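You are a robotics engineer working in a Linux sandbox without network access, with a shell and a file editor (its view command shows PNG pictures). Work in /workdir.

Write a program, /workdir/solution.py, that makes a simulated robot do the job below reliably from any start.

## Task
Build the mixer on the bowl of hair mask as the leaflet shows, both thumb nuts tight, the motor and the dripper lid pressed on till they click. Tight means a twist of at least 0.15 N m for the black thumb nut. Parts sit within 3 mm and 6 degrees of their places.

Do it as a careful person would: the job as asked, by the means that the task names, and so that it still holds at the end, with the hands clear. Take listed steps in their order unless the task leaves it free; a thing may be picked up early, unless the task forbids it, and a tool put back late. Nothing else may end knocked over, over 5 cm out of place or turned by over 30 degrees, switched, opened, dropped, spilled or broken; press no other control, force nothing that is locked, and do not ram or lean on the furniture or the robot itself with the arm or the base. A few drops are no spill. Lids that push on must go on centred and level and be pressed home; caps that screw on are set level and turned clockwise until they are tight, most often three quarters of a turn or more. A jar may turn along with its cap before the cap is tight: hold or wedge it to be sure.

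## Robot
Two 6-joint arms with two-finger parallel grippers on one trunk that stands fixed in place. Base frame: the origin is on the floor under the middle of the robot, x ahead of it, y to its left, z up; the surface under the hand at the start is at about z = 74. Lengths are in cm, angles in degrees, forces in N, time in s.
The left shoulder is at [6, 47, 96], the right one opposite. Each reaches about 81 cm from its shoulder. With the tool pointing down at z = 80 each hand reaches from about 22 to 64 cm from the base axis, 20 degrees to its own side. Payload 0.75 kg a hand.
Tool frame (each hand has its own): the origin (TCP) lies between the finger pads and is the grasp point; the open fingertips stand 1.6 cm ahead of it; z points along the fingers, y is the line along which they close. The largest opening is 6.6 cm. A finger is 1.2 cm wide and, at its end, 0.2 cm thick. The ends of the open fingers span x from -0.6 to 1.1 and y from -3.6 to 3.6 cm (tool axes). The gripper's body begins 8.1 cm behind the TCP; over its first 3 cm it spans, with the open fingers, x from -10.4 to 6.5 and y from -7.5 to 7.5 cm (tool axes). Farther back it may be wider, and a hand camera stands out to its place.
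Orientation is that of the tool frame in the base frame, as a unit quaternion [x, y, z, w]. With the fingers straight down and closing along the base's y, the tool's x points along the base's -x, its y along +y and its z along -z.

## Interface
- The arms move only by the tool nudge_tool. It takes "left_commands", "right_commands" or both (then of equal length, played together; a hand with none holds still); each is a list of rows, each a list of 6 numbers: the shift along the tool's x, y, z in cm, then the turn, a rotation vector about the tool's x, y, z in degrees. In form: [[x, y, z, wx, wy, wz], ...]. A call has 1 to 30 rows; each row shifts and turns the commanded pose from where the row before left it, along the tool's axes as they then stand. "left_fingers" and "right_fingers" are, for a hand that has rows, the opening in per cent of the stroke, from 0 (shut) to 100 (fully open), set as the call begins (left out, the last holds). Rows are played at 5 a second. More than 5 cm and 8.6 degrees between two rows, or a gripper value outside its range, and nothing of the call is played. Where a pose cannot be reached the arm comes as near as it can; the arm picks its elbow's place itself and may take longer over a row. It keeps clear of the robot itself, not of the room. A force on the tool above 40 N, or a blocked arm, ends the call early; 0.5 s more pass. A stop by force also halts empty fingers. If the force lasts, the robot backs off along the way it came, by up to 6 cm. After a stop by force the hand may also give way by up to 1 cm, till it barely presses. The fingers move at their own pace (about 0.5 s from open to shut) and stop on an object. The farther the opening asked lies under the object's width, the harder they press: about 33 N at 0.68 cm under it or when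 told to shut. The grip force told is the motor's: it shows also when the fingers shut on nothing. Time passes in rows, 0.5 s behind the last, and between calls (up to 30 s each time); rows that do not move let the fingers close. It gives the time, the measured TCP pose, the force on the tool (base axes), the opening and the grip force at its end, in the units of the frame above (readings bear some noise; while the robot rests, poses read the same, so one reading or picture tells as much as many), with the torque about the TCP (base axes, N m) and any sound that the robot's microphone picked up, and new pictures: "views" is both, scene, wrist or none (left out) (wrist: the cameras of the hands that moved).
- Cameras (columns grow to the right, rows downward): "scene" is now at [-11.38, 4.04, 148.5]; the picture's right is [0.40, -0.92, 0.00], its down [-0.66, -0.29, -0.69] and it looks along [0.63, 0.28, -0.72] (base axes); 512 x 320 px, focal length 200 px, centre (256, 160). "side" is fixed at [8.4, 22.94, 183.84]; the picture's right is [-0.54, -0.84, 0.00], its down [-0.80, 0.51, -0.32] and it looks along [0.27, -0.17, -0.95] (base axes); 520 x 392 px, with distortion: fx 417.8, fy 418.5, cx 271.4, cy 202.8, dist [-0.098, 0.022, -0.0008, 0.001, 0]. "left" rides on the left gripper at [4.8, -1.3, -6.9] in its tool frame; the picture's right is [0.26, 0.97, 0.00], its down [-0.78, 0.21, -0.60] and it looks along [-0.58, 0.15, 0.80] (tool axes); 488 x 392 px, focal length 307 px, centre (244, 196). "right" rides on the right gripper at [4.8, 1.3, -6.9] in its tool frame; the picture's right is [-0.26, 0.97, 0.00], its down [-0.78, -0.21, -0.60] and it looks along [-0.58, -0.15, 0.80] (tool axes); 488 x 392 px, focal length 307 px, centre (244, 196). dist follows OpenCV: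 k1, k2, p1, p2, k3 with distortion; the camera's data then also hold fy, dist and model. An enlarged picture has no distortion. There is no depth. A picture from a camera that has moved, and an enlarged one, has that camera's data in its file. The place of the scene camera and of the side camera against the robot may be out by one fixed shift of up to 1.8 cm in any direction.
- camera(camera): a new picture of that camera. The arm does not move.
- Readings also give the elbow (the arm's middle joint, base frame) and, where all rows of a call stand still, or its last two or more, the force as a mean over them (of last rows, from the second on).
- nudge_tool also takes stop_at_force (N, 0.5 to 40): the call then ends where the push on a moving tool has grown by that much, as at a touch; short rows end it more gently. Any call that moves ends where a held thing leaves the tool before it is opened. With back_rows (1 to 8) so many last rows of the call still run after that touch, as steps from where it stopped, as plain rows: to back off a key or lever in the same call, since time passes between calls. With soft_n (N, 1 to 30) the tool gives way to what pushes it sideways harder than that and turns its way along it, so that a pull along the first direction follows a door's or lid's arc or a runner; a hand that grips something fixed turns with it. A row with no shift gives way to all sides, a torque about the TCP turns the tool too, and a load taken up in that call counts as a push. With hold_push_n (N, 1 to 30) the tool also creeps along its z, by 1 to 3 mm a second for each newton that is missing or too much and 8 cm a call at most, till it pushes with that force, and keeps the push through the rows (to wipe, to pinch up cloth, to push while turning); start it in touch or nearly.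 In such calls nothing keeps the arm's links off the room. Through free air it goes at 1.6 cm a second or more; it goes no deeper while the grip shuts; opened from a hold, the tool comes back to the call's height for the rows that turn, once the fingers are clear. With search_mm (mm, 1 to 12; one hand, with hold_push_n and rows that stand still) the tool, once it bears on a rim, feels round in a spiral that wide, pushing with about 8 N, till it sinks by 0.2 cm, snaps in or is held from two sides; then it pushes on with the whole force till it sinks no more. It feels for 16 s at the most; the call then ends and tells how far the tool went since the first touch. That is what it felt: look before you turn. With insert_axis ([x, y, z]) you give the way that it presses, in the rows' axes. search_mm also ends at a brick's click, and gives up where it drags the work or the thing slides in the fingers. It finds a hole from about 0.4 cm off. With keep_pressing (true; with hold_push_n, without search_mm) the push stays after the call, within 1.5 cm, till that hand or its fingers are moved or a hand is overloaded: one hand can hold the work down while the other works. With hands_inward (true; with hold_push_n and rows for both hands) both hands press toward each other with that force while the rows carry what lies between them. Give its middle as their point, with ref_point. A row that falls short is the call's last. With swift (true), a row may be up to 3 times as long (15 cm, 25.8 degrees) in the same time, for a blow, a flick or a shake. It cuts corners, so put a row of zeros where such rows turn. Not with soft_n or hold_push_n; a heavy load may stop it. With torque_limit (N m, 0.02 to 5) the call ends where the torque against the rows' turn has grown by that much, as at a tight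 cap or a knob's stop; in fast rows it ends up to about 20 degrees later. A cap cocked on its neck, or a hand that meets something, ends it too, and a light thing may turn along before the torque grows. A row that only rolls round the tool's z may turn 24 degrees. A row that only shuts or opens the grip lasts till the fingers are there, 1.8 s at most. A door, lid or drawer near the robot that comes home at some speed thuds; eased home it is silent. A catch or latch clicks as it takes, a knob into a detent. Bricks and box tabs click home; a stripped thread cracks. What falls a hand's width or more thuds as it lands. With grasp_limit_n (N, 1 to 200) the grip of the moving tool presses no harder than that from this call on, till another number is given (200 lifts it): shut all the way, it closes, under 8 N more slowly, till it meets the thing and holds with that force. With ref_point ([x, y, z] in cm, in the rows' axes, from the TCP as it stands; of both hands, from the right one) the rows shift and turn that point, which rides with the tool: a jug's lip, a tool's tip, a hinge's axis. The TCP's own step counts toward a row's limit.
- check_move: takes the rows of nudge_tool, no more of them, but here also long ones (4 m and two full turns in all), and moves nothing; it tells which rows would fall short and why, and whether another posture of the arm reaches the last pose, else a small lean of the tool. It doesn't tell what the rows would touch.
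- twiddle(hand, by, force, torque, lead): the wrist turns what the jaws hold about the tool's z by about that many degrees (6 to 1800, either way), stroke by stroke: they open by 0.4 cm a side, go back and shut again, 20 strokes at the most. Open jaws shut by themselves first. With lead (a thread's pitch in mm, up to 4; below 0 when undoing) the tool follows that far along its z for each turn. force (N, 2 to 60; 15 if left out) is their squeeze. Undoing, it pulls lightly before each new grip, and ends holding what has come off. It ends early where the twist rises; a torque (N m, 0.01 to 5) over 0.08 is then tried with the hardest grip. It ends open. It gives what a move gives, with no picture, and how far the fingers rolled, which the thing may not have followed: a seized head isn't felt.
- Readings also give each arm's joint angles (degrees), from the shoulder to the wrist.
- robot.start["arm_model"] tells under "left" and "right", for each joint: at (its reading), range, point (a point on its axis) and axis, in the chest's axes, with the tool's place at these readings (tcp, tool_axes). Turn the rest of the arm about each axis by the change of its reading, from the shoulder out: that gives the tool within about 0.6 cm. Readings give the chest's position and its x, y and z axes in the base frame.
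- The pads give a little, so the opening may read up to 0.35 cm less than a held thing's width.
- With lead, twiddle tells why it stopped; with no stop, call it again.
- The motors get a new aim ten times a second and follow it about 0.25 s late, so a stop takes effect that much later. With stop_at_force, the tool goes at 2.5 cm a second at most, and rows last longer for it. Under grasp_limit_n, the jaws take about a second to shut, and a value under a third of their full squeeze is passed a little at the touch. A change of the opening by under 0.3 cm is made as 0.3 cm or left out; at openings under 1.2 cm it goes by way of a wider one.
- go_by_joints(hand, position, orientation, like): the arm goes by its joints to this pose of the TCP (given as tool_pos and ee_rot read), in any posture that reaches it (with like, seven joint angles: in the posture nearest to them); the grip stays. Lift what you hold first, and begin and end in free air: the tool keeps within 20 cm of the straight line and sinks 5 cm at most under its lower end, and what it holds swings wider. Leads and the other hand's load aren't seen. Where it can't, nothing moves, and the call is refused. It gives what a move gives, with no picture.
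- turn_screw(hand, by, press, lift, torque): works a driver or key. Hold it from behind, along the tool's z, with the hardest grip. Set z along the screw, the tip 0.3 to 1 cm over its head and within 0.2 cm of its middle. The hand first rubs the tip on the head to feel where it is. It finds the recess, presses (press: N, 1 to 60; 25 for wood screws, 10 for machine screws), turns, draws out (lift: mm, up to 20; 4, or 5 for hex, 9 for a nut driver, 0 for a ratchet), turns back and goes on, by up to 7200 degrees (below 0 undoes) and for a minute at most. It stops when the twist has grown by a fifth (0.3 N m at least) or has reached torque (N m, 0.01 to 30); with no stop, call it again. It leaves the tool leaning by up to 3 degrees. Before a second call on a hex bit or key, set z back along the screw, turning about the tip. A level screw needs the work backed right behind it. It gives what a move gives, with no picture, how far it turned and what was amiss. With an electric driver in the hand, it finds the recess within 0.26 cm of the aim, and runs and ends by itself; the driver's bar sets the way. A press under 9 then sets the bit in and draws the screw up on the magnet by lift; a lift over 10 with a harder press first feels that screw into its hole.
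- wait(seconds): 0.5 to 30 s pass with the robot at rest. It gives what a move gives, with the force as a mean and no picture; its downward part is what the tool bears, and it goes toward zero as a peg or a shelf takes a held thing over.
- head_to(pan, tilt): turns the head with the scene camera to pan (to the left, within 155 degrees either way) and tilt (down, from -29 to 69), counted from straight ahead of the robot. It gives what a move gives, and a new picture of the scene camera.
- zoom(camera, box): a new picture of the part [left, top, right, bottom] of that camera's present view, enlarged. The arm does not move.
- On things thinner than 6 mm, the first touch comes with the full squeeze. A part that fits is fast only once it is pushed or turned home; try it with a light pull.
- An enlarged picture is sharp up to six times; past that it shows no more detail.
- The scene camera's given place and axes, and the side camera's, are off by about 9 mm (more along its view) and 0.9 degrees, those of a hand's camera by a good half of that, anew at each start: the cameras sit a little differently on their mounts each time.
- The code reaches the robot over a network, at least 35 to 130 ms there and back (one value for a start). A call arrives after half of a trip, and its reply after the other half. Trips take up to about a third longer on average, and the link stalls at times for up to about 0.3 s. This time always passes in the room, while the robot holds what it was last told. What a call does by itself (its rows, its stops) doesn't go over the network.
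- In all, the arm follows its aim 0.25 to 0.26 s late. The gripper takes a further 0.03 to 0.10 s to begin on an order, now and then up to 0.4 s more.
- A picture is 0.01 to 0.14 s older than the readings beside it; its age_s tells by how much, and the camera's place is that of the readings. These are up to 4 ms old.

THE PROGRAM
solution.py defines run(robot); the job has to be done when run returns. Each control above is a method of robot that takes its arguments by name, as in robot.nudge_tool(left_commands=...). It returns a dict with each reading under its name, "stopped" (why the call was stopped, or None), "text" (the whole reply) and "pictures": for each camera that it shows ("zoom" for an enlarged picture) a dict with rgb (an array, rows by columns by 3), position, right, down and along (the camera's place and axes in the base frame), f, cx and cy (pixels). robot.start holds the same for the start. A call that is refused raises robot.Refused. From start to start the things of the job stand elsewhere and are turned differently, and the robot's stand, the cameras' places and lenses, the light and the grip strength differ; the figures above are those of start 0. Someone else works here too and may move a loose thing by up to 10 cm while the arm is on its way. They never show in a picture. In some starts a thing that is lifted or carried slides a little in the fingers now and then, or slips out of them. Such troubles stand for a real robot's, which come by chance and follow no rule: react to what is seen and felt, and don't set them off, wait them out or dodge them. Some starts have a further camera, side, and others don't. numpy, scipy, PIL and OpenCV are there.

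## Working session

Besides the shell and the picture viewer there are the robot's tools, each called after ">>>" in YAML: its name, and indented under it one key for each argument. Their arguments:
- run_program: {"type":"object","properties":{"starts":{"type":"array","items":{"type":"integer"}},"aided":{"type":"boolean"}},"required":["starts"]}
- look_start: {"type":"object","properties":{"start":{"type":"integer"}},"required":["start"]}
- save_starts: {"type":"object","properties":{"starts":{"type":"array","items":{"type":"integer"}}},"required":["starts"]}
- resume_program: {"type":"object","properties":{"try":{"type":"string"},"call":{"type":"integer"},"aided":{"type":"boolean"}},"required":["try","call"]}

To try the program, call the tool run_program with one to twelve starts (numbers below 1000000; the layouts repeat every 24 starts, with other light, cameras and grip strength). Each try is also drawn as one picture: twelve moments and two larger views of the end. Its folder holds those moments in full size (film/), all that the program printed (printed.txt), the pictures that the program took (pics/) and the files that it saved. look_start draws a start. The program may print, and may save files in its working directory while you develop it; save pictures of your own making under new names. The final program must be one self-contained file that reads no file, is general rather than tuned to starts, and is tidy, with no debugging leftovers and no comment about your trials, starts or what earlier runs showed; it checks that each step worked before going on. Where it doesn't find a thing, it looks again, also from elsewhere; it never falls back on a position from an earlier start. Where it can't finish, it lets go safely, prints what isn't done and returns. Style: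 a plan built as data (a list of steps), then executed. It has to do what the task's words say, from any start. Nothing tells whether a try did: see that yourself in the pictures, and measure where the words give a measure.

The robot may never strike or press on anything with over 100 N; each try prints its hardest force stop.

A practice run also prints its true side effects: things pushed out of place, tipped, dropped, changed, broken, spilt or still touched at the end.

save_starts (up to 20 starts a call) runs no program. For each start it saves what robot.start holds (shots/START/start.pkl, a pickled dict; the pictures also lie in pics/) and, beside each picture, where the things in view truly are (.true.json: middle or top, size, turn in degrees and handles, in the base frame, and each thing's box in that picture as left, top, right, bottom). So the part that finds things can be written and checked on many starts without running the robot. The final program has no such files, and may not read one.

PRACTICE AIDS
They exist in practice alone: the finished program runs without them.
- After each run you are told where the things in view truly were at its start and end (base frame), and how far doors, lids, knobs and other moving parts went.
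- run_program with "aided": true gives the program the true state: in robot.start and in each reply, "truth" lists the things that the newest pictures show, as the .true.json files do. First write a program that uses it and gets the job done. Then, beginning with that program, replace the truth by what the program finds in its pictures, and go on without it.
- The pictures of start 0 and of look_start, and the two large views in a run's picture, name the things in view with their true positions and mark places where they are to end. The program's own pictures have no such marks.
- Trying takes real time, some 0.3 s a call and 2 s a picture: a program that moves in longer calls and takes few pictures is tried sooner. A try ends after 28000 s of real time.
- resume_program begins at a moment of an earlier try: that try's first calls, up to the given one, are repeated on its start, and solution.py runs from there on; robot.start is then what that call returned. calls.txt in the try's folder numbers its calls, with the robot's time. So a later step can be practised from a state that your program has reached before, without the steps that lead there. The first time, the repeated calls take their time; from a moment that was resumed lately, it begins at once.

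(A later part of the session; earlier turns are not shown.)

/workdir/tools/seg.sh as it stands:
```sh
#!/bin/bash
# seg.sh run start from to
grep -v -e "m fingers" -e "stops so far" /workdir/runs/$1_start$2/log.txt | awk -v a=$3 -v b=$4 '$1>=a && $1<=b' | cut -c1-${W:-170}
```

```bash
cd /workdir && cat src/k_fit.py
```

```text
# ---------------------------------------------------------------- fitting a part

PROBES = np.vstack([ring(0.12, 4, 45), ring(0.22, 8), ring(0.34, 8, 22)])
STEP_DOWN = 0.45
PLAINLY = 0.3       # the score of a match that leaves no doubt
THREAD = 0.72       # how far above its seat a nut takes the thread
PITCH = 0.1
NUT_DEPTH = TIP + 0.6
NUT_GAP = 3.4
SWING = 156.0       # how far the hand rolls to either side in a stroke
SNUG = 0.12         # readings of the twist (N m), which hold some friction too
TIGHT = 0.25
WELL_TIGHT = 0.33
PLAY = 12.0         # how far the lid can turn either way on the bowl
DRAGGED = (-PLAY, -8.0)   # and where a tight nut leaves it


def seat_error(thing, seat):
    """How far a part is from a frame in the room: sideways, upward and in angle."""
    miss = inverse(seat) @ thing.frame
    return length(miss[:2, 3]), float(miss[2, 3]), max(tilt_of(miss), abs(yaw_of(miss)) * thing.kind.keyed)


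def check_seat(bench, arm, thing, proud=0.0):
    """Makes sure that a part sits where it belongs, or at most so much higher."""
    def sits():
        aside, above, angle = seat_error(thing, thing.parent.frame @ thing.seat)
        return aside < 0.5 and above < proud + 0.3 and angle < 6

    bench.look(arm, thing.parent, [other for other in bench.kin(thing.parent) if other is not thing])
    if (bench.look(arm, thing) or 0) < PLAINLY or not sits():
        bench.inspect(arm, thing, 2, PLAINLY)
        if not sits():
            raise Mishap(f"the {thing.kind.name} does not sit right")


class Descent:
    """The way of a held part down on to its seat."""

    def __init__(self, bench, arm, step, base, seat):
        self.bench, self.arm, self.step, self.base, self.seat = bench, arm, step, base, seat
        self.thing, self.aside = arm.load, np.zeros(2)

    def __enter__(self):
        self.bench.park(self.arm.mate)
        self.bench.travel(self.arm, self.arm.solve(self.tool(self.step.entry + 2)))
        return self

    def __exit__(self, *_):
        """A part that is still in the hand is drawn straight up and clear."""
        if self.arm.load and self.height < self.step.entry + 0.5:
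            self.arm.glide(shift(z=self.step.entry + 1.2 - self.height) @ self.arm.frame, 0.2, free=False)

    def tool(self, height):
        place = self.base.frame @ self.seat @ shift(z=height)
        if self.step.guide:
            shaft = self.bench.fitted[self.step.guide].frame
            top = carry(shaft, (0, 0, min(carry(inverse(shaft), place[:3, 3])[2], BEATER.shape.hull[:, 2].max())))
            place = shift(*(top - place[:3, 3])[:2] * np.clip((height - 0.6) / (self.step.entry - 1.2), 0, 1)) @ place
        return shift(*self.aside) @ place @ inverse(self.thing.local)

    @property
    def height(self):
        return seat_error(self.thing, self.base.frame @ self.seat)[1]

    def hover(self, height, within=0.04):
        self.arm.glide(self.tool(height))
        self.arm.settle(self.tool(height), self.thing.local[:3, 3], within)

    def line_up(self):
        bench, arm = self.bench, self.arm
        self.hover(self.step.entry + 2.0, 0.1)
        check_load(bench, arm)
        if bench.look(arm, self.base, bench.kin(self.base)) == 0:
            raise Lost(self.base)
        if np.isinf(strain(arm.solve(self.tool(0)))) or length(difference(self.tool(self.step.entry + 2.0), arm.frame)[:3]) > 2:
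            raise Mishap(f"the {self.thing.kind.name} is not over its place")
        self.hover(self.step.entry + 0.3)

    def sink(self, height):
        """Goes down toward a height, and tells whether the way was free."""
        stopped = self.arm.glide(self.tool(height), 0.15, free=False)
        return not stopped and self.height - height < (0.25 if self.arm.push > 5.5 else 0.8)

    def feel_down(self, end=0.0):
        """Lowers the part step by step. Where it is held up, lifts it a little and tries again a hair to the side."""
        probes, aim = list(PROBES), self.height
        while self.height > end + 0.15:
            aim = max(min(aim, self.height) - STEP_DOWN, min(end - 0.2, aim - 0.15))
            if not self.sink(aim):
                aim = self.height
                if aim < max(end + 0.28, self.step.slides):
                    break
                self.arm.glide(self.tool(aim + 0.3), 0.3, free=False)
                if not probes:
                    raise Mishap(f"the {self.thing.kind.name} does not go on")
                self.aside = probes.pop(0)
                self.arm.settle(self.tool(aim + 0.2), self.thing.local[:3, 3], 0.04, 2)

    def check_entered(self, play):
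        """Makes sure that the part has found its way, and has not just given way in the fingers."""
        check_load(self.bench, self.arm)
        self.bench.look(self.arm, self.base, self.bench.kin(self.base))
        aside, _, angle = seat_error(self.thing, self.base.frame @ self.seat)
        if aside > play or angle > 12:
            raise Mishap(f"the {self.thing.kind.name} has missed its place")

    def release(self):
        self.arm.glide(self.tool(self.height), 0.2, free=False)
        height = self.height
        let_go(self.arm, parent=self.base)
        self.thing.local = shift(z=-max(height, 0) * 0.7 - min(height, 0)) @ self.thing.local
        self.thing.loosen((0, 0, 0.4 * max(height, 0)), 0)
        self.arm.glide(self.arm.frame @ shift(z=-BACK), 0.4, free=False)


def lay(descent):
    descent.line_up()
    if descent.step.slides:
        descent.feel_down(descent.step.entry - 1.5)
        descent.check_entered(0.5)
    descent.feel_down()
    descent.sink(max(descent.height - 0.55, -0.25))
    descent.release()


def press_till_click(arm, tool, point, forces):
    """Presses down harder and harder, unless the fingers slip. Tells whether a click was heard."""
    def clicked():
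        return "snap" in arm.heard or "click" in arm.heard

    for force in forces:
        if clicked() or arm.frame[2, 3] < tool[2, 3] - 0.6 or arm.press(tool, -UP, force, point):
            break
    return clicked()


def snap_on(descent):
    arm, thing = descent.arm, descent.thing
    descent.line_up()
    arm.heard = ""
    descent.feel_down(0.12)
    thing.clicked = press_till_click(arm, descent.tool(0.1), thing.local[:3, 3], (10, 15, 19, 23, 26, 29))
    descent.release()


def press_home(bench, step):
    """Presses a part that has not clicked yet with the fingertips, from above."""
    thing = bench.fitted[step.base]
    if not thing.clicked:
        bench.inspect(bench.left, thing)
        gap, top = thing.kind.face
        holds = np.array([shift(0.34 + 0.5 * np.sign(pitch), 0, TIP + 0.3) @ turn(1, 180 + pitch) @ shift(z=-top) @ SPINS
                          for pitch in (0, 12, -12, 24, -24)])
        arm, hold, width = easiest(bench, thing, Grips(holds, np.full(5, gap - 2 * LEEWAY), np.array([0, 0.3, 0.3, 0.8, 0.8])))
        reach_for(bench, arm, thing, hold, width)
        arm.heard, tool = "", arm.frame @ shift(z=0.3)
        thing.clicked = press_till_click(arm, tool, (0, 0, TIP), (8, 20, 26, 30, 33, 36, 40, 45))
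        arm.glide(tool @ shift(z=-BACK), 0.3, free=False)
        check_seat(bench, arm, thing)
        if not thing.clicked:
            raise Mishap(f"no click of the {thing.kind.name} was heard")


def holds_nut(arm):
    return 1.6 < arm.gap < 2.5


def tighten(arm):
    """Bears down and turns on in small steps while the twist grows. Gives the greatest mean of two readings in a row."""
    last, twists = 0.0, [0.0]
    while arm.rolled < SWING + 8 and twists[-1] < WELL_TIGHT and (len(twists) < 7 or max(twists[-4:]) > max(twists[:-4]) + 0.03):
        onward = linkage(arm.mirror, arm.aim)[-1] @ shift(z=np.clip((11 - arm.push) / 35, -0.1, 0.2)) @ turn(2, 3)
        if arm.send([postures(arm.mirror, onward)], rest=4) or not holds_nut(arm):
            break
        twists.append((last + arm.twist) / 2)
        last = arm.twist
    return max(twists)


def over_nut(arm, nut, height):
    """The posture in which the hand takes a nut on its stud, rolled back for a stroke."""
    joints = arm.solve(nut.parent.frame @ nut.seat @ shift(z=height + NUT_DEPTH) @ turn(1, 180))
    return np.r_[joints[:5], -arm.mirror * SWING]


def stroke(arm, tool, height, snug=False):
    """Turns a nut as far as the wrist goes, or till it resists. Gives its new height and the twist."""
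    arm.press(tool, -UP, 7, PAD)
    twist = tighten(arm) if snug else 0.0
    for _ in range(12):
        if twist < SNUG and holds_nut(arm) and arm.rolled < SWING - 5:
            stopped = arm.roll(SWING - arm.rolled, 24 if height > 0.3 else 7, torque_limit=0.1)
            twist = tighten(arm) if holds_nut(arm) and (stopped or arm.twist > SNUG) else 0.0
    return max(height - PITCH * (arm.rolled + SWING) / 360, 0), twist


def leave_nut(arm, nut, lid, height):
    """Eases off and opens the fingers. They stay round the nut, with their tips clear of the cover."""
    nut.attach(lid, nut.seat @ shift(z=height), doubt((0.02, 0.02, 0.2), 1.0))
    lid.loosen((0.08, 0.08, 0.01), (0.1, 0.1, 2.5))
    arm.send([arm.lead(arm.joints)], 0.5, 2, gap=NUT_GAP)
    sunk = arm.tool_at(over_nut(arm, nut, height))[2, 3] - arm.frame[2, 3]
    if sunk > 0.1:
        arm.glide(shift(z=sunk + 0.1) @ arm.frame, 0.3, free=False)


def start_nut(descent):
    """Sets a nut on its stud and gives it a first turn. From then on it must not be lifted: the lid would come along."""
    arm, nut = descent.arm, descent.thing
    descent.seat = descent.seat @ turn(2, SWING + arm.rolled)
    arm.roll(-SWING - arm.rolled)
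    descent.line_up()
    descent.sink(THREAD - 0.1)
    descent.check_entered(0.25)
    tool, arm.load = descent.tool(THREAD), None
    nut.attach(descent.base, inverse(descent.base.frame) @ nut.frame, doubt(0.1, 2.0))
    height, _ = stroke(arm, tool, THREAD)
    leave_nut(arm, nut, descent.base, height)
    nut.loosen((0.1, 0.1, 0.2), 2.0)
    withdraw(arm, NUT_GAP)


def tighten_nut(bench, step):
    """Runs a nut down its stud stroke by stroke, and turns it tight."""
    nut, lid, twist, enough = bench.fitted[step.base], bench.fitted["lid"], 0.0, TIGHT
    arm = min(bench.arms, key=lambda arm: strain(over_nut(arm, nut, BACK)))
    bench.park(arm.mate)
    bench.travel(arm, over_nut(arm, nut, BACK), NUT_GAP)
    bench.look(arm, lid, bench.all(COVER))
    if not bench.look(arm, nut):
        bench.inspect(arm, nut)
        bench.travel(arm, over_nut(arm, nut, BACK), NUT_GAP)
    height = float(np.clip((nut.local - nut.seat)[2, 3], 0, THREAD))
    arm.glide(arm.tool_at(over_nut(arm, nut, height)), 0.3)
    for _ in range(14):
        tool = arm.tool_at(over_nut(arm, nut, height))
        arm.settle(tool, PAD, 0.08, 2)
        arm.fingers(0)
        if not holds_nut(arm):
            break
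        height, twist = stroke(arm, tool, height, twist >= SNUG or height < 0.1)
        held = holds_nut(arm)
        leave_nut(arm, nut, lid, height)
        if twist >= enough or not held:
            break
        enough = max(enough - 0.015 * (twist >= SNUG), 0.2)
        arm.roll(-SWING - arm.rolled)
        bench.look(arm, nut, bench.all(COVER))
    withdraw(arm, NUT_GAP)
    nut.loosen((0.02, 0.02, 0.3), 0.1)
    lid.loosen((0.1, 0.1, 0.01), (0.1, 0.1, 3))
    check_seat(bench, arm, nut)
    bench.dragged = True
    if twist < enough:
        raise Mishap("the thumb nut does not get tight")


def centre_bowl(lid, likely):
    """The bowl is hard to see under its lid; takes it to be centred there, and turned within a likely range."""
    bowl, belief, askew = lid.parent, lid.belief, yaw_of(inverse(lid.seat) @ lid.local)
    slip = turn(2, np.clip(askew, *likely) - askew) @ shift(*-lid.local[:2, 3])
    bowl.local, lid.local = bowl.local @ inverse(slip), slip @ lid.local
    under, centring = np.zeros((Belief.SIZE, 6)), np.eye(Belief.SIZE)
    under[lid.slot], under[bowl.slot] = np.eye(6), -np.linalg.solve(bowl.own_motion(lid.centre), lid.own_motion(lid.centre))
    centring[:, lid.slot] -= under * (1, 1, 0, 0, 0, 0)
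    belief.cov = centring @ belief.cov @ centring.T + under @ doubt((0.1, 0.1, 0), (0, 0, 3)) @ under.T


def lid_askew(bench, likely):
    """How far the lid is turned on the bowl. The bowl's own turn shows in the beaters' hubs, through the glass."""
    bowl, lid, arm, seen = bench.bowl, bench.fitted["lid"], bench.left, 0
    bench.inspect(arm, bench.fitted["cover"])
    centre_bowl(lid, likely)
    for _ in bench.tour(arm, carry(bowl.frame, 3 * UP), 26, 4, 22):
        bench.look(arm, lid, [bench.fitted["cover"]])
        view = bench.snap(arm, bench.all(BEATER))
        for beater in bench.all(BEATER):
            lean = turn_between(UP, carry(lid.local @ inverse(lid.seat) @ beater.seat, 8 * UP) - carry(beater.seat, 1.5 * UP))
            upright = shift(*beater.seat[:3, 3]) @ turn(2, yaw_of(beater.local))
            beater.attach(bowl, nudged(upright, np.r_[0, 0, 0, lean], carry(upright, 1.5 * UP)), doubt(0.02, (2, 2, 30)))
            seen += bool(bench.measure(arm.camera, view, beater, 0.28))
        if seen >= 2:
            break
    return yaw_of(inverse(lid.seat) @ lid.local)


def square_lid(bench, step):
    """Tightening drags the lid round on the bowl; takes what stands on it and turns it back."""
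    lid, handle = bench.fitted["lid"], bench.fitted[step.base]
    for attempt in range(4):
        likely, bench.dragged = DRAGGED if bench.dragged else (-PLAY, PLAY), False
        askew = lid_askew(bench, likely)
        if abs(askew) < (2.5 if handle.kind is COVER and attempt < 2 else 4):
            return
        if attempt < 3:
            arm, hold, width = easiest(bench, handle, grips_of(handle.kind))
            reach_for(bench, arm, handle, hold, width)
            arm.fingers(0)
            goal = nudged(arm.frame, np.r_[0, 0, 0, 0, 0, -askew], lid.frame[:3, 3])
            arm.glide(goal, 0.1, free=False)
            arm.glide(goal)
            withdraw(arm, opening(width))
            lid.attach(bench.bowl, lid.seat, doubt((0.15, 0.15, 0.05), (0.3, 0.3, 3.0)))
    raise Mishap("the lid stays askew")
```

```bash
cd /workdir && cat src/m_job.py
```

```text
# ---------------------------------------------------------------- the job


def stud_strain(bench, frame):
    """How awkward it is to turn the nuts, were the bowl at this frame."""
    tools = np.array([[frame @ shift(*xy, z) @ turn(1, 180) for z in (15, 19.5)] for xy in STUDS])
    return np.min([strain(arm.solve(tools) * (1, 1, 1, 1, 1, 0)).max(1) for arm in bench.arms], 0).max()


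def draw_bowl_near(bench, step):
    """Where the hands can't get straight over the nuts, draws the bowl nearer by its rim."""
    bowl = bench.bowl
    for _ in range(3):
        if stud_strain(bench, bowl.frame) < 0.4:
            return
        bench.inspect(bench.left, bowl)
        others = [t.body for t in bench.things if t.root is not bowl]
        wall = np.array([(*xy, z, 0.3) for radius, z in ((6.1, 0.4), (6.5, 2.5), (7, 5), (7.5, 8.5)) for xy in ring(radius, 48)])
        options = []
        for way in (shift(x, y) for x in np.arange(-20, 0.1, 1.0) for y in np.arange(-10, 14.1, 1.0)):
            if (way @ bowl.frame)[0, 3] > 37 and stud_strain(bench, shift(0.7, -0.7) @ way @ bowl.frame) < 0.3:
                sweep = np.array([shift(*share * way[:3, 3]) @ bowl.frame for share in (0.25, 0.5, 0.75, 1)])
                room = room_for(spread_balls(sweep, wall), others, 2.0).min()
                if room > 0.3:
                    options.append((length(way[:3, 3]) - 1.5 * room, way))
        if not options:
            raise Mishap("there is no room to draw the bowl nearer")
        way = min(options, key=lambda option: option[0])[1]
        side = turn(2, np.degrees(np.arctan2(way[1, 3], way[0, 3])) - yaw_of(bowl.frame)) @ shift(7.5, 0, 8.4)
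        holds = inverse(np.array([side @ turn(1, 180 + lean) @ turn(2, np.array([90, -90])) for lean in (6, 13, 20)]))
        onward = reach_costs(bench, bench.left, bowl, holds, np.full(3, 1.2), way @ bowl.frame, 1.0)
        arm, hold, width = easiest(bench, bowl, Grips(holds, np.full(3, 1.2), np.array([0, 0.4, 1.0])), onward)
        reach_for(bench, arm, bowl, hold, width)
        arm.fingers(0)
        start = arm.frame
        arm.glide(way @ start, 0.12, free=False)
        bowl.local = shift(*(arm.frame - start)[:2, 3]) @ bowl.local
        bowl.loosen((0.5, 0.5, 0.01), (0.01, 0.01, 8))
        arm.relax()
        withdraw(arm, opening(width))
        bench.inspect(arm, bowl, 2)
    if stud_strain(bench, bowl.frame) >= 0.4:
        raise Mishap("the bowl stays too far away")


def put_away(bench, arm):
    """Frees a hand. The drip pin would roll, so it goes back into its holder where that can be done."""
    thing, board = arm.load, bench.boards[0]
    if thing.kind is PIN:
        step = Step("drip pin put away", None, seats=(PIN_IN_HOLDER,), entry=5.6, slides=3.3)
        with suppress(Mishap):
            check_load(bench, arm)
            move, seat = Ways(bench, thing, step, board).next_move(arm)
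            if move == "fit":
                with Descent(bench, arm, step, board, seat) as descent:
                    lay(descent)
                thing.attach(None, thing.frame, doubt(0.3, 2.0))
                return
    if arm.load:
        put_down(bench, arm)
    else:
        lose(bench, thing)


def hook_nearer(bench, thing):
    """Puts the drip pin into the hole of a part that no hand gets at, and slides the part to a better place."""
    pin, corners = bench.all(PIN)[0], carry(thing.frame, thing.kind.shape.hull)
    seat = inverse(thing.frame) @ shift(*thing.centre[:2], corners[:, 2].min() + 0.5)
    with bring(bench, pin, Step("hook", None, seats=(seat,), entry=np.ptp(corners[:, 2]) - 0.5, slant=70), thing) as descent:
        arm = descent.arm
        way = slide_way(bench, arm, thing, descent.tool(0))
        descent.line_up()
        descent.feel_down()
        start = arm.frame
        arm.glide(way @ start, 0.15, free=False)
        thing.local = shift(*(arm.frame - start)[:2, 3]) @ thing.local
        thing.stir(0.3, 20.0)
    put_away(bench, arm)


def fetch_nearer(bench, thing):
    """Gets a part that no good grip reaches to where the hands have more choice."""
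    holed = thing.kind in (NUT, BUSH, ORANGE, BLUE, CAP, DRIPPER) and abs(wrap(tilt_of(thing.frame), 180)) < 12
    try:
        grip = rough_grip(bench, thing)
    except Mishap:
        if not holed:
            raise
        grip = None
    if holed and (grip is None or len(thing.failed_grips) % 3 == 2):
        hook_nearer(bench, thing)
    else:
        lift_nearer(bench, thing, *grip)


def bring(bench, thing, step, base):
    """Takes a part from where it lies to the hand that can fit it. Gives the descent that is left to do."""
    if thing.missing:
        search(bench, thing)
    ways = None
    for _ in range(8):
        arm = next((arm for arm in bench.arms if arm.load), None)
        if arm is None:
            arm = bench.left if thing.centre[1] > 3 else bench.right
            bench.park(arm.mate)
            if thing.parent is None:
                identify(bench, arm, thing)
            else:
                bench.inspect(arm, thing, 2)
            lift = max(thing.kind.lift, step.entry + 0.5 if thing.parent else 0)
            ways = Ways(bench, thing, step, base)
            grip = ways.first_grip(lift)
            if grip is None:
                fetch_nearer(bench, thing)
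                continue
            arm, hold, width = grip
            pick(bench, arm, thing, hold, width, lift)
        ways = ways or Ways(bench, thing, step, base)
        move, target = ways.next_move(arm)
        if move == "fit":
            return Descent(bench, arm, step, base, target)
        {"stage": stage, "pass": hand_over}[move](bench, arm, target)
    raise Mishap(f"the {thing.kind.name} does not get to its place")


def mount(bench, step):
    """Fetches a part and puts it on its seat."""
    spare = [thing for thing in bench.all(step.kind) if thing not in bench.fitted.values()]
    thing = min(spare, key=lambda t: (t.parent is None, t.missing, t.tries, length(t.centre - bench.bowl.centre)))
    thing.tries += 1
    if not any(arm.load for arm in bench.arms):
        bench.park(bench.right)
        bench.inspect(bench.left, bench.fitted[step.base])
    with bring(bench, thing, step, bench.fitted[step.base]) as descent:
        thing.seat = descent.seat
        step.finish(descent)
    check_seat(bench, descent.arm, thing, step.proud)
    bench.fitted[step.name] = thing
    if step.kind is LID and thing.seat[0, 0] < 0:
        bench.fitted["beater 1"], bench.fitted["beater 2"] = bench.fitted["beater 2"], bench.fitted["beater 1"]


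@dataclass
class Step:
    name: str
    action: object
    base: str = "bowl"    # the fitted part that carries the new one, or that the step works on
    kind: Kind = None
    seats: tuple = ()     # the new part's frame in its base's; either one where there are two
    entry: float = 0.0    # how far above its seat it first may touch
    finish: object = lay
    proud: float = 0.0    # how far above its seat it may stay for now
    slant: float = 110    # the greatest angle between the hand and the part's axis
    guide: str = ""       # the shaft that it slides down on
    slides: float = 0.0   # from how far above its seat it slides home by itself
    tries: int = 8
    vital: bool = True    # the work can't go on without it


PLAN = [
    Step("survey of the bench", survey, tries=3),
    Step("pins in the bowl", find_pins, tries=3),
    Step("bowl within reach", draw_bowl_near, tries=1, vital=False),
    *[Step(f"beater {n}", mount, "bowl", BEATER, (shift(*xy, 1.3),), entry=2.5) for n, xy in enumerate(SHAFTS, 1)],
    Step("bowl within reach, with the beaters out of its way", draw_bowl_near, tries=3, vital=False),
    Step("lid", mount, "bowl", LID, (shift(z=9.3), shift(z=9.3) @ turn(2, 180)), entry=3.8),
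    *[Step(f"bush {n}", mount, "lid", BUSH, (shift(*xy, -0.49),), entry=3.0, guide=f"beater {n}")
      for n, xy in enumerate(SHAFTS, 1)],
    *[Step(f"orange gear {n}", mount, "lid", ORANGE, (shift(*xy, 0.91),), entry=1.6, guide=f"beater {n}")
      for n, xy in enumerate(SHAFTS, 1)],
    Step("blue gear", mount, "lid", BLUE, (shift(*DRIVE, 0.9),), entry=2.4),
    Step("cover", mount, "lid", COVER, (shift(),), entry=4.2, proud=0.1),
    Step("thumb nut 1", mount, "lid", NUT, (shift(*STUDS[0], 3.26),), entry=0.9, finish=start_nut, proud=THREAD, slant=5),
    Step("thumb nut 1 tight", tighten_nut, "thumb nut 1", tries=4),
    Step("thumb nut 2", mount, "lid", NUT, (shift(*STUDS[1], 3.26),), entry=0.9, finish=start_nut, proud=THREAD, slant=5),
    Step("thumb nut 2 tight", tighten_nut, "thumb nut 2", tries=4),
    Step("thumb nut 1 still tight", tighten_nut, "thumb nut 1", tries=3, vital=False),
    Step("lid square on the bowl", square_lid, "cover", tries=2, vital=False),
    Step("motor", mount, "cover", MOTOR, (shift(*DRIVE, 3.26),), entry=1.6, finish=snap_on, proud=0.2, slant=50),
    Step("motor clicked", press_home, "motor", tries=2, vital=False),
    Step("dripper", mount, "lid", DRIPPER, (shift(*SPOUT, -1.2),), entry=1.2),
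    Step("dripper lid", mount, "dripper", CAP, (shift(z=5.7),), entry=0.5, finish=snap_on, proud=0.2, slant=50),
    Step("dripper lid clicked", press_home, "dripper lid", tries=2, vital=False),
    Step("drip pin", mount, "dripper lid", PIN, (shift(z=1.5 - 5.52),), entry=5.6, slant=95, slides=3.3),
    Step("lid still square", square_lid, "motor", tries=2, vital=False),
]


def take_back(bench, thing):
    """Counts a part as not fitted any more."""
    for name in [name for name, fitted in bench.fitted.items() if fitted is thing is not bench.bowl]:
        del bench.fitted[name]
        bench.done.discard(name)


def lose(bench, thing):
    """Gives a thing up as missing, unless fitted parts ride on it that would hide it. A clicked lid goes with its dripper."""
    capped = [cap for cap in bench.all(CAP) if cap.clicked and cap in bench.fitted.values()]
    thing = thing.parent if thing in capped else thing
    if all(t.parent is not thing or t.kind is BEATER or t in capped for t in bench.fitted.values()):
        for rider in bench.things:
            if rider.parent is thing and rider not in bench.fitted.values():
                lose(bench, rider)
        fall = 0.0 if thing.root is bench.bowl else carry(thing.frame, thing.kind.shape.hull)[:, 2].min() - TABLE_Z
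        thing.false_places.append(thing.centre[:2])
        thing.attach(None, shift(z=-fall) @ thing.frame, doubt(1.0, 10.0))
        thing.missing = True
        take_back(bench, thing)


def reseat(bench):
    """Takes the mixer's parts that seem well off their seats to be on them after all. Tells whether there were any."""
    astray = [part for part in bench.kin(bench.bowl)
              if length(difference(part.local, part.seat)[:3]) > 0.8 or tilt_of(part.local) > 7]
    for part in astray:
        part.attach(part.parent, part.seat, doubt(0.1, 2.0))
    return bool(astray)


def back_off(bench, arm):
    """Takes a hand out of a tight place, upward or backward."""
    for _ in range(2):
        ways = np.array([arm.joints, arm.raised(arm.joints, 4), arm.solve(arm.frame @ shift(z=-4))])
        halves = bench.clearance(arm, (ways + arm.joints) / 2, limit=1.5)
        room = np.where(np.isfinite(strain(ways)), bench.clearance(arm, ways, limit=1.5) + halves, -np.inf)
        if room.argmax():
            arm.follow([ways[room.argmax()]], 0.3, free=False)


def recover(bench, mishap, start_anew):
    """Gets the hands clear after a mishap, and finds again what was lost."""
    for arm in sorted(bench.arms, key=lambda arm: bool(arm.load)):
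        thing = arm.load
        if thing:
            arm.fingers(0)
            if arm.gap < 0.2:
                let_go(arm, opening(arm.width))
                lose(bench, thing)
        back_off(bench, arm)
    for arm in bench.arms:
        if arm.load and start_anew:
            with suppress(Mishap):
                put_away(bench, arm)
    lost = mishap.thing if isinstance(mishap, Lost) and mishap.thing.parent not in bench.arms else None
    if lost and lost.root is not bench.bowl:
        lose(bench, lost)
    if lost or start_anew or any(thing.missing for thing in bench.things):
        view = overlook(bench)
        if not follow_bowl(bench, view) and lost and not lost.missing and not reseat(bench):
            lose(bench, lost)
        review(bench, bench.head, view)
    if bench.bowl.missing:
        search(bench, bench.bowl)


def execute(bench, plan):
    """Works through the plan, always at the first step that isn't done. Gives the names of the steps that failed."""
    setbacks, passed_over = Counter(), []
    while todo := [step for step in plan if step.name not in bench.done and step.name not in passed_over]:
        step = todo[0]
        try:
            for arm in bench.arms:
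                if arm.load and arm.load.kind is not step.kind:
                    put_away(bench, arm)
            step.action(bench, step)
            bench.done.add(step.name)
        except (*TROUBLES, bench.robot.Refused) as mishap:
            print(f"{step.name}: {mishap}")
            setbacks[step.name] += 1
            with suppress(*TROUBLES, bench.robot.Refused):
                recover(bench, mishap, setbacks[step.name] % 3 == 0)
            if setbacks[step.name] >= step.tries:
                if step.vital:
                    break
                passed_over.append(step.name)
        for dripper in bench.all(DRIPPER):
            if tilt_of(dripper.local) > 7:
                take_back(bench, dripper)
    return [step.name for step in plan if step.name not in bench.done]


def run(robot):
    bench = Bench(robot)
    undone = execute(bench, PLAN)
    for arm in bench.arms:
        with suppress(*TROUBLES, robot.Refused):
            if arm.load:
                put_away(bench, arm)
            bench.park(arm)
    print("Not done: " + ", ".join(undone) if undone else "The mixer is built.")
```

```bash
cd /workdir && tools/seg.sh 055 101 539 592 | head -120
```

```text
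 539   m l thumb nut score 0.53 seen 212 step [ 0.03 -0.02 -0.03  0.72  0.11  0.06] chi 1 true [ 0.32 -0.39  0.07] tilt 0.6/0
 539 SEAT thumb nut [0.   0.07 0.69]
 539 CHECKPOINT thumb nut 1 tight call 539 real 2091 cpu 218 robot 965.0
 539 STEP thumb nut 2
 539  travel left [  38.    7.   95.  -11.   65. -142.] short -0.5
 541   m l lid score 0.45 seen 208 step [-0.   -0.04 -0.01 -0.11  0.1  -0.98] chi 3 true [ 0.33 -0.35  0.07] tilt 0.5/0
 541   m l cover score 0.70 seen 266 step [ 0.02  0.02 -0.03 -0.36 -0.26  0.86] chi 18 true [ 0.35 -0.39 -0.03] tilt 0.6/0
 541   m l thumb nut score 0.68 seen 157 step [ 0.03 -0.01  0.03  0.05  0.21  0.01] chi 1 true [ 0.32 -0.4   0.07] tilt 0.5/0
 541  travel left [-20. -15. 100.   0.  85. -90.] short -0.5
 542  travel right [ 49.  28.  84. -10.  80. -67.] short -0.3
 544   spot thumb nut [ 36.4  -17.15  75.8 ] tilt 0 true [ 0.1  -0.35  0.  ] 0 [0.7  0.7  0.41]
 545  travel right [ 34.   5. 120.  17.  49. -36.] short -0.1
 547   m r thumb nut score 0.67 seen 192 step [-0.    0.   -0.03  2.88  2.22 -0.27] chi 1 true [ 0.09 -0.33 -0.01] tilt 3.6/0
 547   m r thumb nut score 0.68 seen 244 step [ 0.03 -0.04  0.12 -2.08 -0.9  -4.43] chi 35 true [ 0.12 -0.37  0.1 ] tilt 1.8/0
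 547   m r thumb nut score 0.34 seen 265 step [ 0.06 -0.08  0.75  6.47  4.52 -0.1 ] chi 10 true [ 0.08 -0.31  0.27] tilt 172.1/0
 547   m FAIL r thumb nut score 0.20 seen 331 step [ 0.08 -0.14  0.63  1.29 -3.01 11.44] chi 15 true [ 0.08 -0.31  0.27] tilt 172.1/0
 547   m FAIL r thumb nut score 0.20 seen 249 step [ 0.05 -0.08  0.74 -0.   -0.02  0.02] chi 2 true [ 0.11 -0.32  0.09] tilt 86.6/0
 547   m r thumb nut score 0.28 seen 254 step [-0.24 -0.43  1.21 -1.42 -3.65  3.08] chi 6 true [ 0.05 -0.45  0.76] tilt 90.5/0
 547   m FAIL r thumb nut score 0.21 seen 249 step [ 0.4  -0.65  0.64  4.02  1.77  9.4 ] chi 7 true [-0.32  0.32  0.18] tilt 96.1/0
 547   m FAIL r thumb nut score 0.19 seen 255 step [ 0.42 -0.77  0.68  2.26  0.75 10.51] chi 7 true [-0.32  0.32  0.18] tilt 96.1/0
 547   m r thumb nut score 0.32 seen 265 step [-0.2   0.62  0.74  6.5   4.55  0.55] chi 12 true [ 0.08 -0.33  0.29] tilt 172.1/0
 547   m FAIL r thumb nut score 0.20 seen 332 step [ 0.06 -0.13  0.64  1.3  -3.36 12.8 ] chi 16 true [ 0.08 -0.33  0.29] tilt 172.1/0
 547   m FAIL r thumb nut score 0.19 seen 250 step [  0.05   0.1    0.61   3.59  -4.64 -21.81] chi 8 true [ 0.02 -0.51  0.22] tilt 99.1/0
 547   m r thumb nut score 0.30 seen 345 step [-0.15 -0.26  0.45  0.08  0.    0.31] chi 1 true [-0.05 -0.65  0.46] tilt 99.1/0
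 547   m r thumb nut score 0.67 seen 192 step [-0.52 -0.75 -0.03  3.04  2.11  2.42] chi 7 true [ 0.09 -0.33 -0.03] tilt 3.7/0
 547   m r thumb nut score 0.67 seen 244 step [ 0.03 -0.05  0.12 -2.11 -0.82 -4.93] chi 35 true [ 0.11 -0.38  0.09] tilt 1.9/0
 547   m r thumb nut score 0.67 seen 192 step [-0.    0.   -0.03  2.88  2.22 -0.27] chi 1 true [ 0.09 -0.33 -0.01] tilt 3.6/0
 547   m r thumb nut score 0.68 seen 244 step [ 0.03 -0.04  0.12 -2.08 -0.9  -4.43] chi 35 true [ 0.12 -0.37  0.1 ] tilt 1.8/0
 547 IDENT thumb nut [ 36.42 -17.17  75.9 ] tilt 1 true [ 0.12 -0.37  0.1 ] 0
 547 PICK right thumb nut pitch 0 w 2.18 at [ 36.42 -17.17  75.9 ]
 547  travel right [ 44.  29. 100.   2.  52.   3.] short -0.2
 549   m r thumb nut score 0.61 seen 211 step [ 0.   -0.01  0.02 -0.77 -0.49 -1.54] chi 10 true [ 0.13 -0.37  0.1 ] tilt 1.2/0
 551   settle [ 0.03  0.03 -0.07 -0.02  0.01 -0.08]
 553   fingers right 0 -> 2.08 33.1
 555   m r thumb nut score 0.57 seen 217 step [ 0.03 -0.01 -0.03 -0.8  -0.83 -0.09] chi 0 true [ 0.15 -0.44  0.13] tilt 0.1/0
 555   NOFIT cost inf slant 1.2 q [ 62.  70.  11.  -1.  99. 139.] strain inf [-0.03 -0.05  2.36]
 555 STAGE right [39.  -0.5 74.8]
 555  travel right [55. 56. 48.  1. 76. -6.] short -0.0
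 557   m r thumb nut score 0.56 seen 205 step [ 0.01  0.02 -0.03  0.36  0.09 -0.02] chi 0 true [ 0.25 -0.46  0.08] tilt 0.5/1
 558   settle [ 0.03 -0.01 -0.    0.08  0.18  0.24]
 560   fingers right 3.2 -> 3.23 0.0
 561  travel right [56. 42. 59.  0. 80. -3.] short -0.4
 563   spot thumb nut [39.1 -0.5 75.8] tilt 0 true [ 0.2 -0.4  0. ] 0 [0.67 0.67 0.41]
 564  travel right [ 42.  43.  57.  15.  81. -79.] short -0.1
 566   m r thumb nut score 0.70 seen 213 step [-0.02 -0.02  0.06  0.01  0.39  0.  ] chi 0 true [ 0.2  -0.4   0.02] tilt 0.4/0
 566   m r thumb nut score 0.71 seen 249 step [-0.01 -0.01 -0.02 -0.17 -0.4  -2.09] chi 3 true [ 0.2  -0.41  0.02] tilt 0.1/0
 566   m r thumb nut score 0.34 seen 331 step [-0.26 -0.24  0.86  0.3   0.33 -0.07] chi 5 true [ 0.36 -0.27  0.32] tilt 179.6/0
 566   m r thumb nut score 0.31 seen 337 step [-0.17 -0.14  0.48 -0.04 -0.29 -0.58] chi 8 true [ 0.21 -0.41  0.78] tilt 179.7/0
 566   m r thumb nut score 0.69 seen 213 step [-0.42 -0.35  0.06  0.01  0.38  0.14] chi 2 true [ 0.22 -0.38 -0.03] tilt 0.4/0
 566   m r thumb nut score 0.71 seen 249 step [-0.03 -0.03  0.03 -0.15 -0.39 -1.51] chi 3 true [ 0.2  -0.41  0.02] tilt 0.1/0
 566   m r thumb nut score 0.32 seen 232 step [ -0.11  -0.19   0.05 -17.78  10.55  -4.98] chi 7 true [ 0.46 -0.12  0.15] tilt 48.8/0
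 566   m FAIL r thumb nut score 0.14 seen 273 step [-0.08 -0.02 -0.05  3.55  2.06 -6.8 ] chi 9 true [ 0.46 -0.12  0.15] tilt 48.8/0
 566   m FAIL r thumb nut score 0.15 seen 264 step [-0.06 -0.11  0.35 -1.53  1.72 -7.74] chi 1 true [ 0.28 -0.34  0.2 ] tilt 97.5/0
 566   m FAIL r thumb nut score 0.15 seen 263 step [ 0.17 -0.45  0.72  1.65 -0.89  1.21] chi 3 true [ 0.28 -0.34  0.2 ] tilt 97.5/0
 566   m FAIL r thumb nut score 0.21 seen 252 step [ 0.35  0.39 -0.19  8.52  4.41  9.73] chi 5 true [ 0.25 -0.64  0.22] tilt 98.7/0
 566   m r thumb nut score 0.33 seen 344 step [ 0.13 -0.29  0.45  0.01  0.02 -0.  ] chi 1 true [ 0.32 -0.79  0.45] tilt 98.7/0
 566   m FAIL r thumb nut score 0.24 seen 254 step [ 0.15 -0.77  1.19  1.5   2.98 13.04] chi 11 true [-0.1   0.19  0.09] tilt 84.8/0
 566   m r thumb nut score 0.40 seen 238 step [ -0.14   0.34   0.44 -10.61  -5.57  -1.62] chi 3 true [-0.25  0.54  0.54] tilt 72.8/0
 566   m r thumb nut score 0.70 seen 213 step [-0.02 -0.02  0.06  0.01  0.39  0.  ] chi 0 true [ 0.2  -0.4   0.02] tilt 0.4/0
 566   m r thumb nut score 0.71 seen 249 step [-0.01 -0.01 -0.02 -0.17 -0.4  -2.09] chi 3 true [ 0.2  -0.41  0.02] tilt 0.1/0
 566 IDENT thumb nut [39.1  -0.51 75.82] tilt 0 true [ 0.2  -0.41  0.02] 0
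 566 PICK left thumb nut pitch 0 w 2.18 at [39.1  -0.51 75.82]
 566  travel right [ -5. -15. 100.   0.  85. -79.] short -0.3
 567  travel left [56. 55. 49. -1. 74.  7.] short -0.4
 569   m l thumb nut score 0.58 seen 214 step [ 0.01  0.    0.08 -0.06  0.37  3.23] chi 2 true [ 0.23 -0.42  0.04] tilt 0.4/0
 573   settle [-0.03  0.01 -0.14  0.11  0.22 -0.06]
 575   fingers left 0 -> 2.04 33.4
 577   m l thumb nut score 0.57 seen 232 step [ 0.07 -0.07  0.05  0.48 -0.09  0.01] chi 1 true [ 0.23 -0.39  0.04] tilt 0.6/0
 577  travel left [ 27.  20.  91.  -1.  67. -21.] short -0.2
 579 FIT left thumb nut 2 pitch 0
 580   settle [-0.04  0.01  0.1   0.12 -0.08  0.05]
 581   m l thumb nut score 0.52 seen 230 step [ 0.    0.01  0.01  0.32 -0.17 -0.04] chi 0 true [ 0.37 -0.44  0.07] tilt 0.7/1
 582   m l lid score 0.41 seen 62 step [-0.    0.   -0.02  0.15  0.4  -0.02] chi 4 true [ 0.34 -0.34  0.06] tilt 0.5/0
 582   m l lid score 0.41 seen 62 step [-0.    0.   -0.02  0.21  0.43 -0.01] chi 1 true [ 0.34 -0.34  0.05] tilt 0.3/0
 582   m l lid score 0.43 seen 48 step [-0.    0.   -0.02  0.19  0.41 -0.03] chi 0 true [ 0.34 -0.35  0.05] tilt 0.3/0
 582   m l cover score 0.54 seen 154 step [-0.02  0.01 -0.03 -0.2  -0.52  0.4 ] chi 11 true [ 0.36 -0.38 -0.04] tilt 0.6/0
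 583   settle [-0.02  0.02  0.1   0.32 -0.02 -0.25]
 584   nut off [0.11 0.75 0.41]
 584   nut off [0.11 0.75 0.41]
 584   nut off [0.11 0.75 0.41]
 584   sink to 0.62 at 0.75 aside [0. 0.] off [ 0.   -0.11  0.   -0.4   0.06  0.12] F [0.8, -0.8, 6.1] gap 1.81
 585   m FAIL l thumb nut score 0.08 seen 193 step [-0.12  0.05 -0.38 -0.77 -0.83  0.28] chi 10 true [ 0.73 -0.77 -0.02] tilt 1.0/1
 585   m l thumb nut score 0.51 seen 211 step [-0.37  0.39  0.04  1.04  0.79  0.02] chi 3 true [ 0.38 -0.39  0.05] tilt 0.4/1
 586   m FAIL l cover score 0.09 seen 122 step [ 0.05 -0.02  0.    0.17  0.3   1.39] chi 11 true [ 0.26 -0.68 -0.14] tilt 0.6/1
 586   m l blue gear score 0.45 seen 92 step [ 0.24  0.31 -0.09 -0.09  0.09  1.51] chi 37 true [ 0.29 -0.43 -0.07] tilt 1.0/1
 586   nut off [0.48 0.8  0.92]
 586   nut off [0.48 0.8  0.92]
 586   nut off [0.48 0.8  0.92]
 587 MISHAP thumb nut 2: the thumb nut has missed its place
 588   fingers left 0 -> 1.81 33.4
 589 STEP thumb nut 2
 589  travel left [  27.   20.   91.   -2.   66. -144.] short -0.2
 592 FIT left thumb nut 2 pitch -2
```

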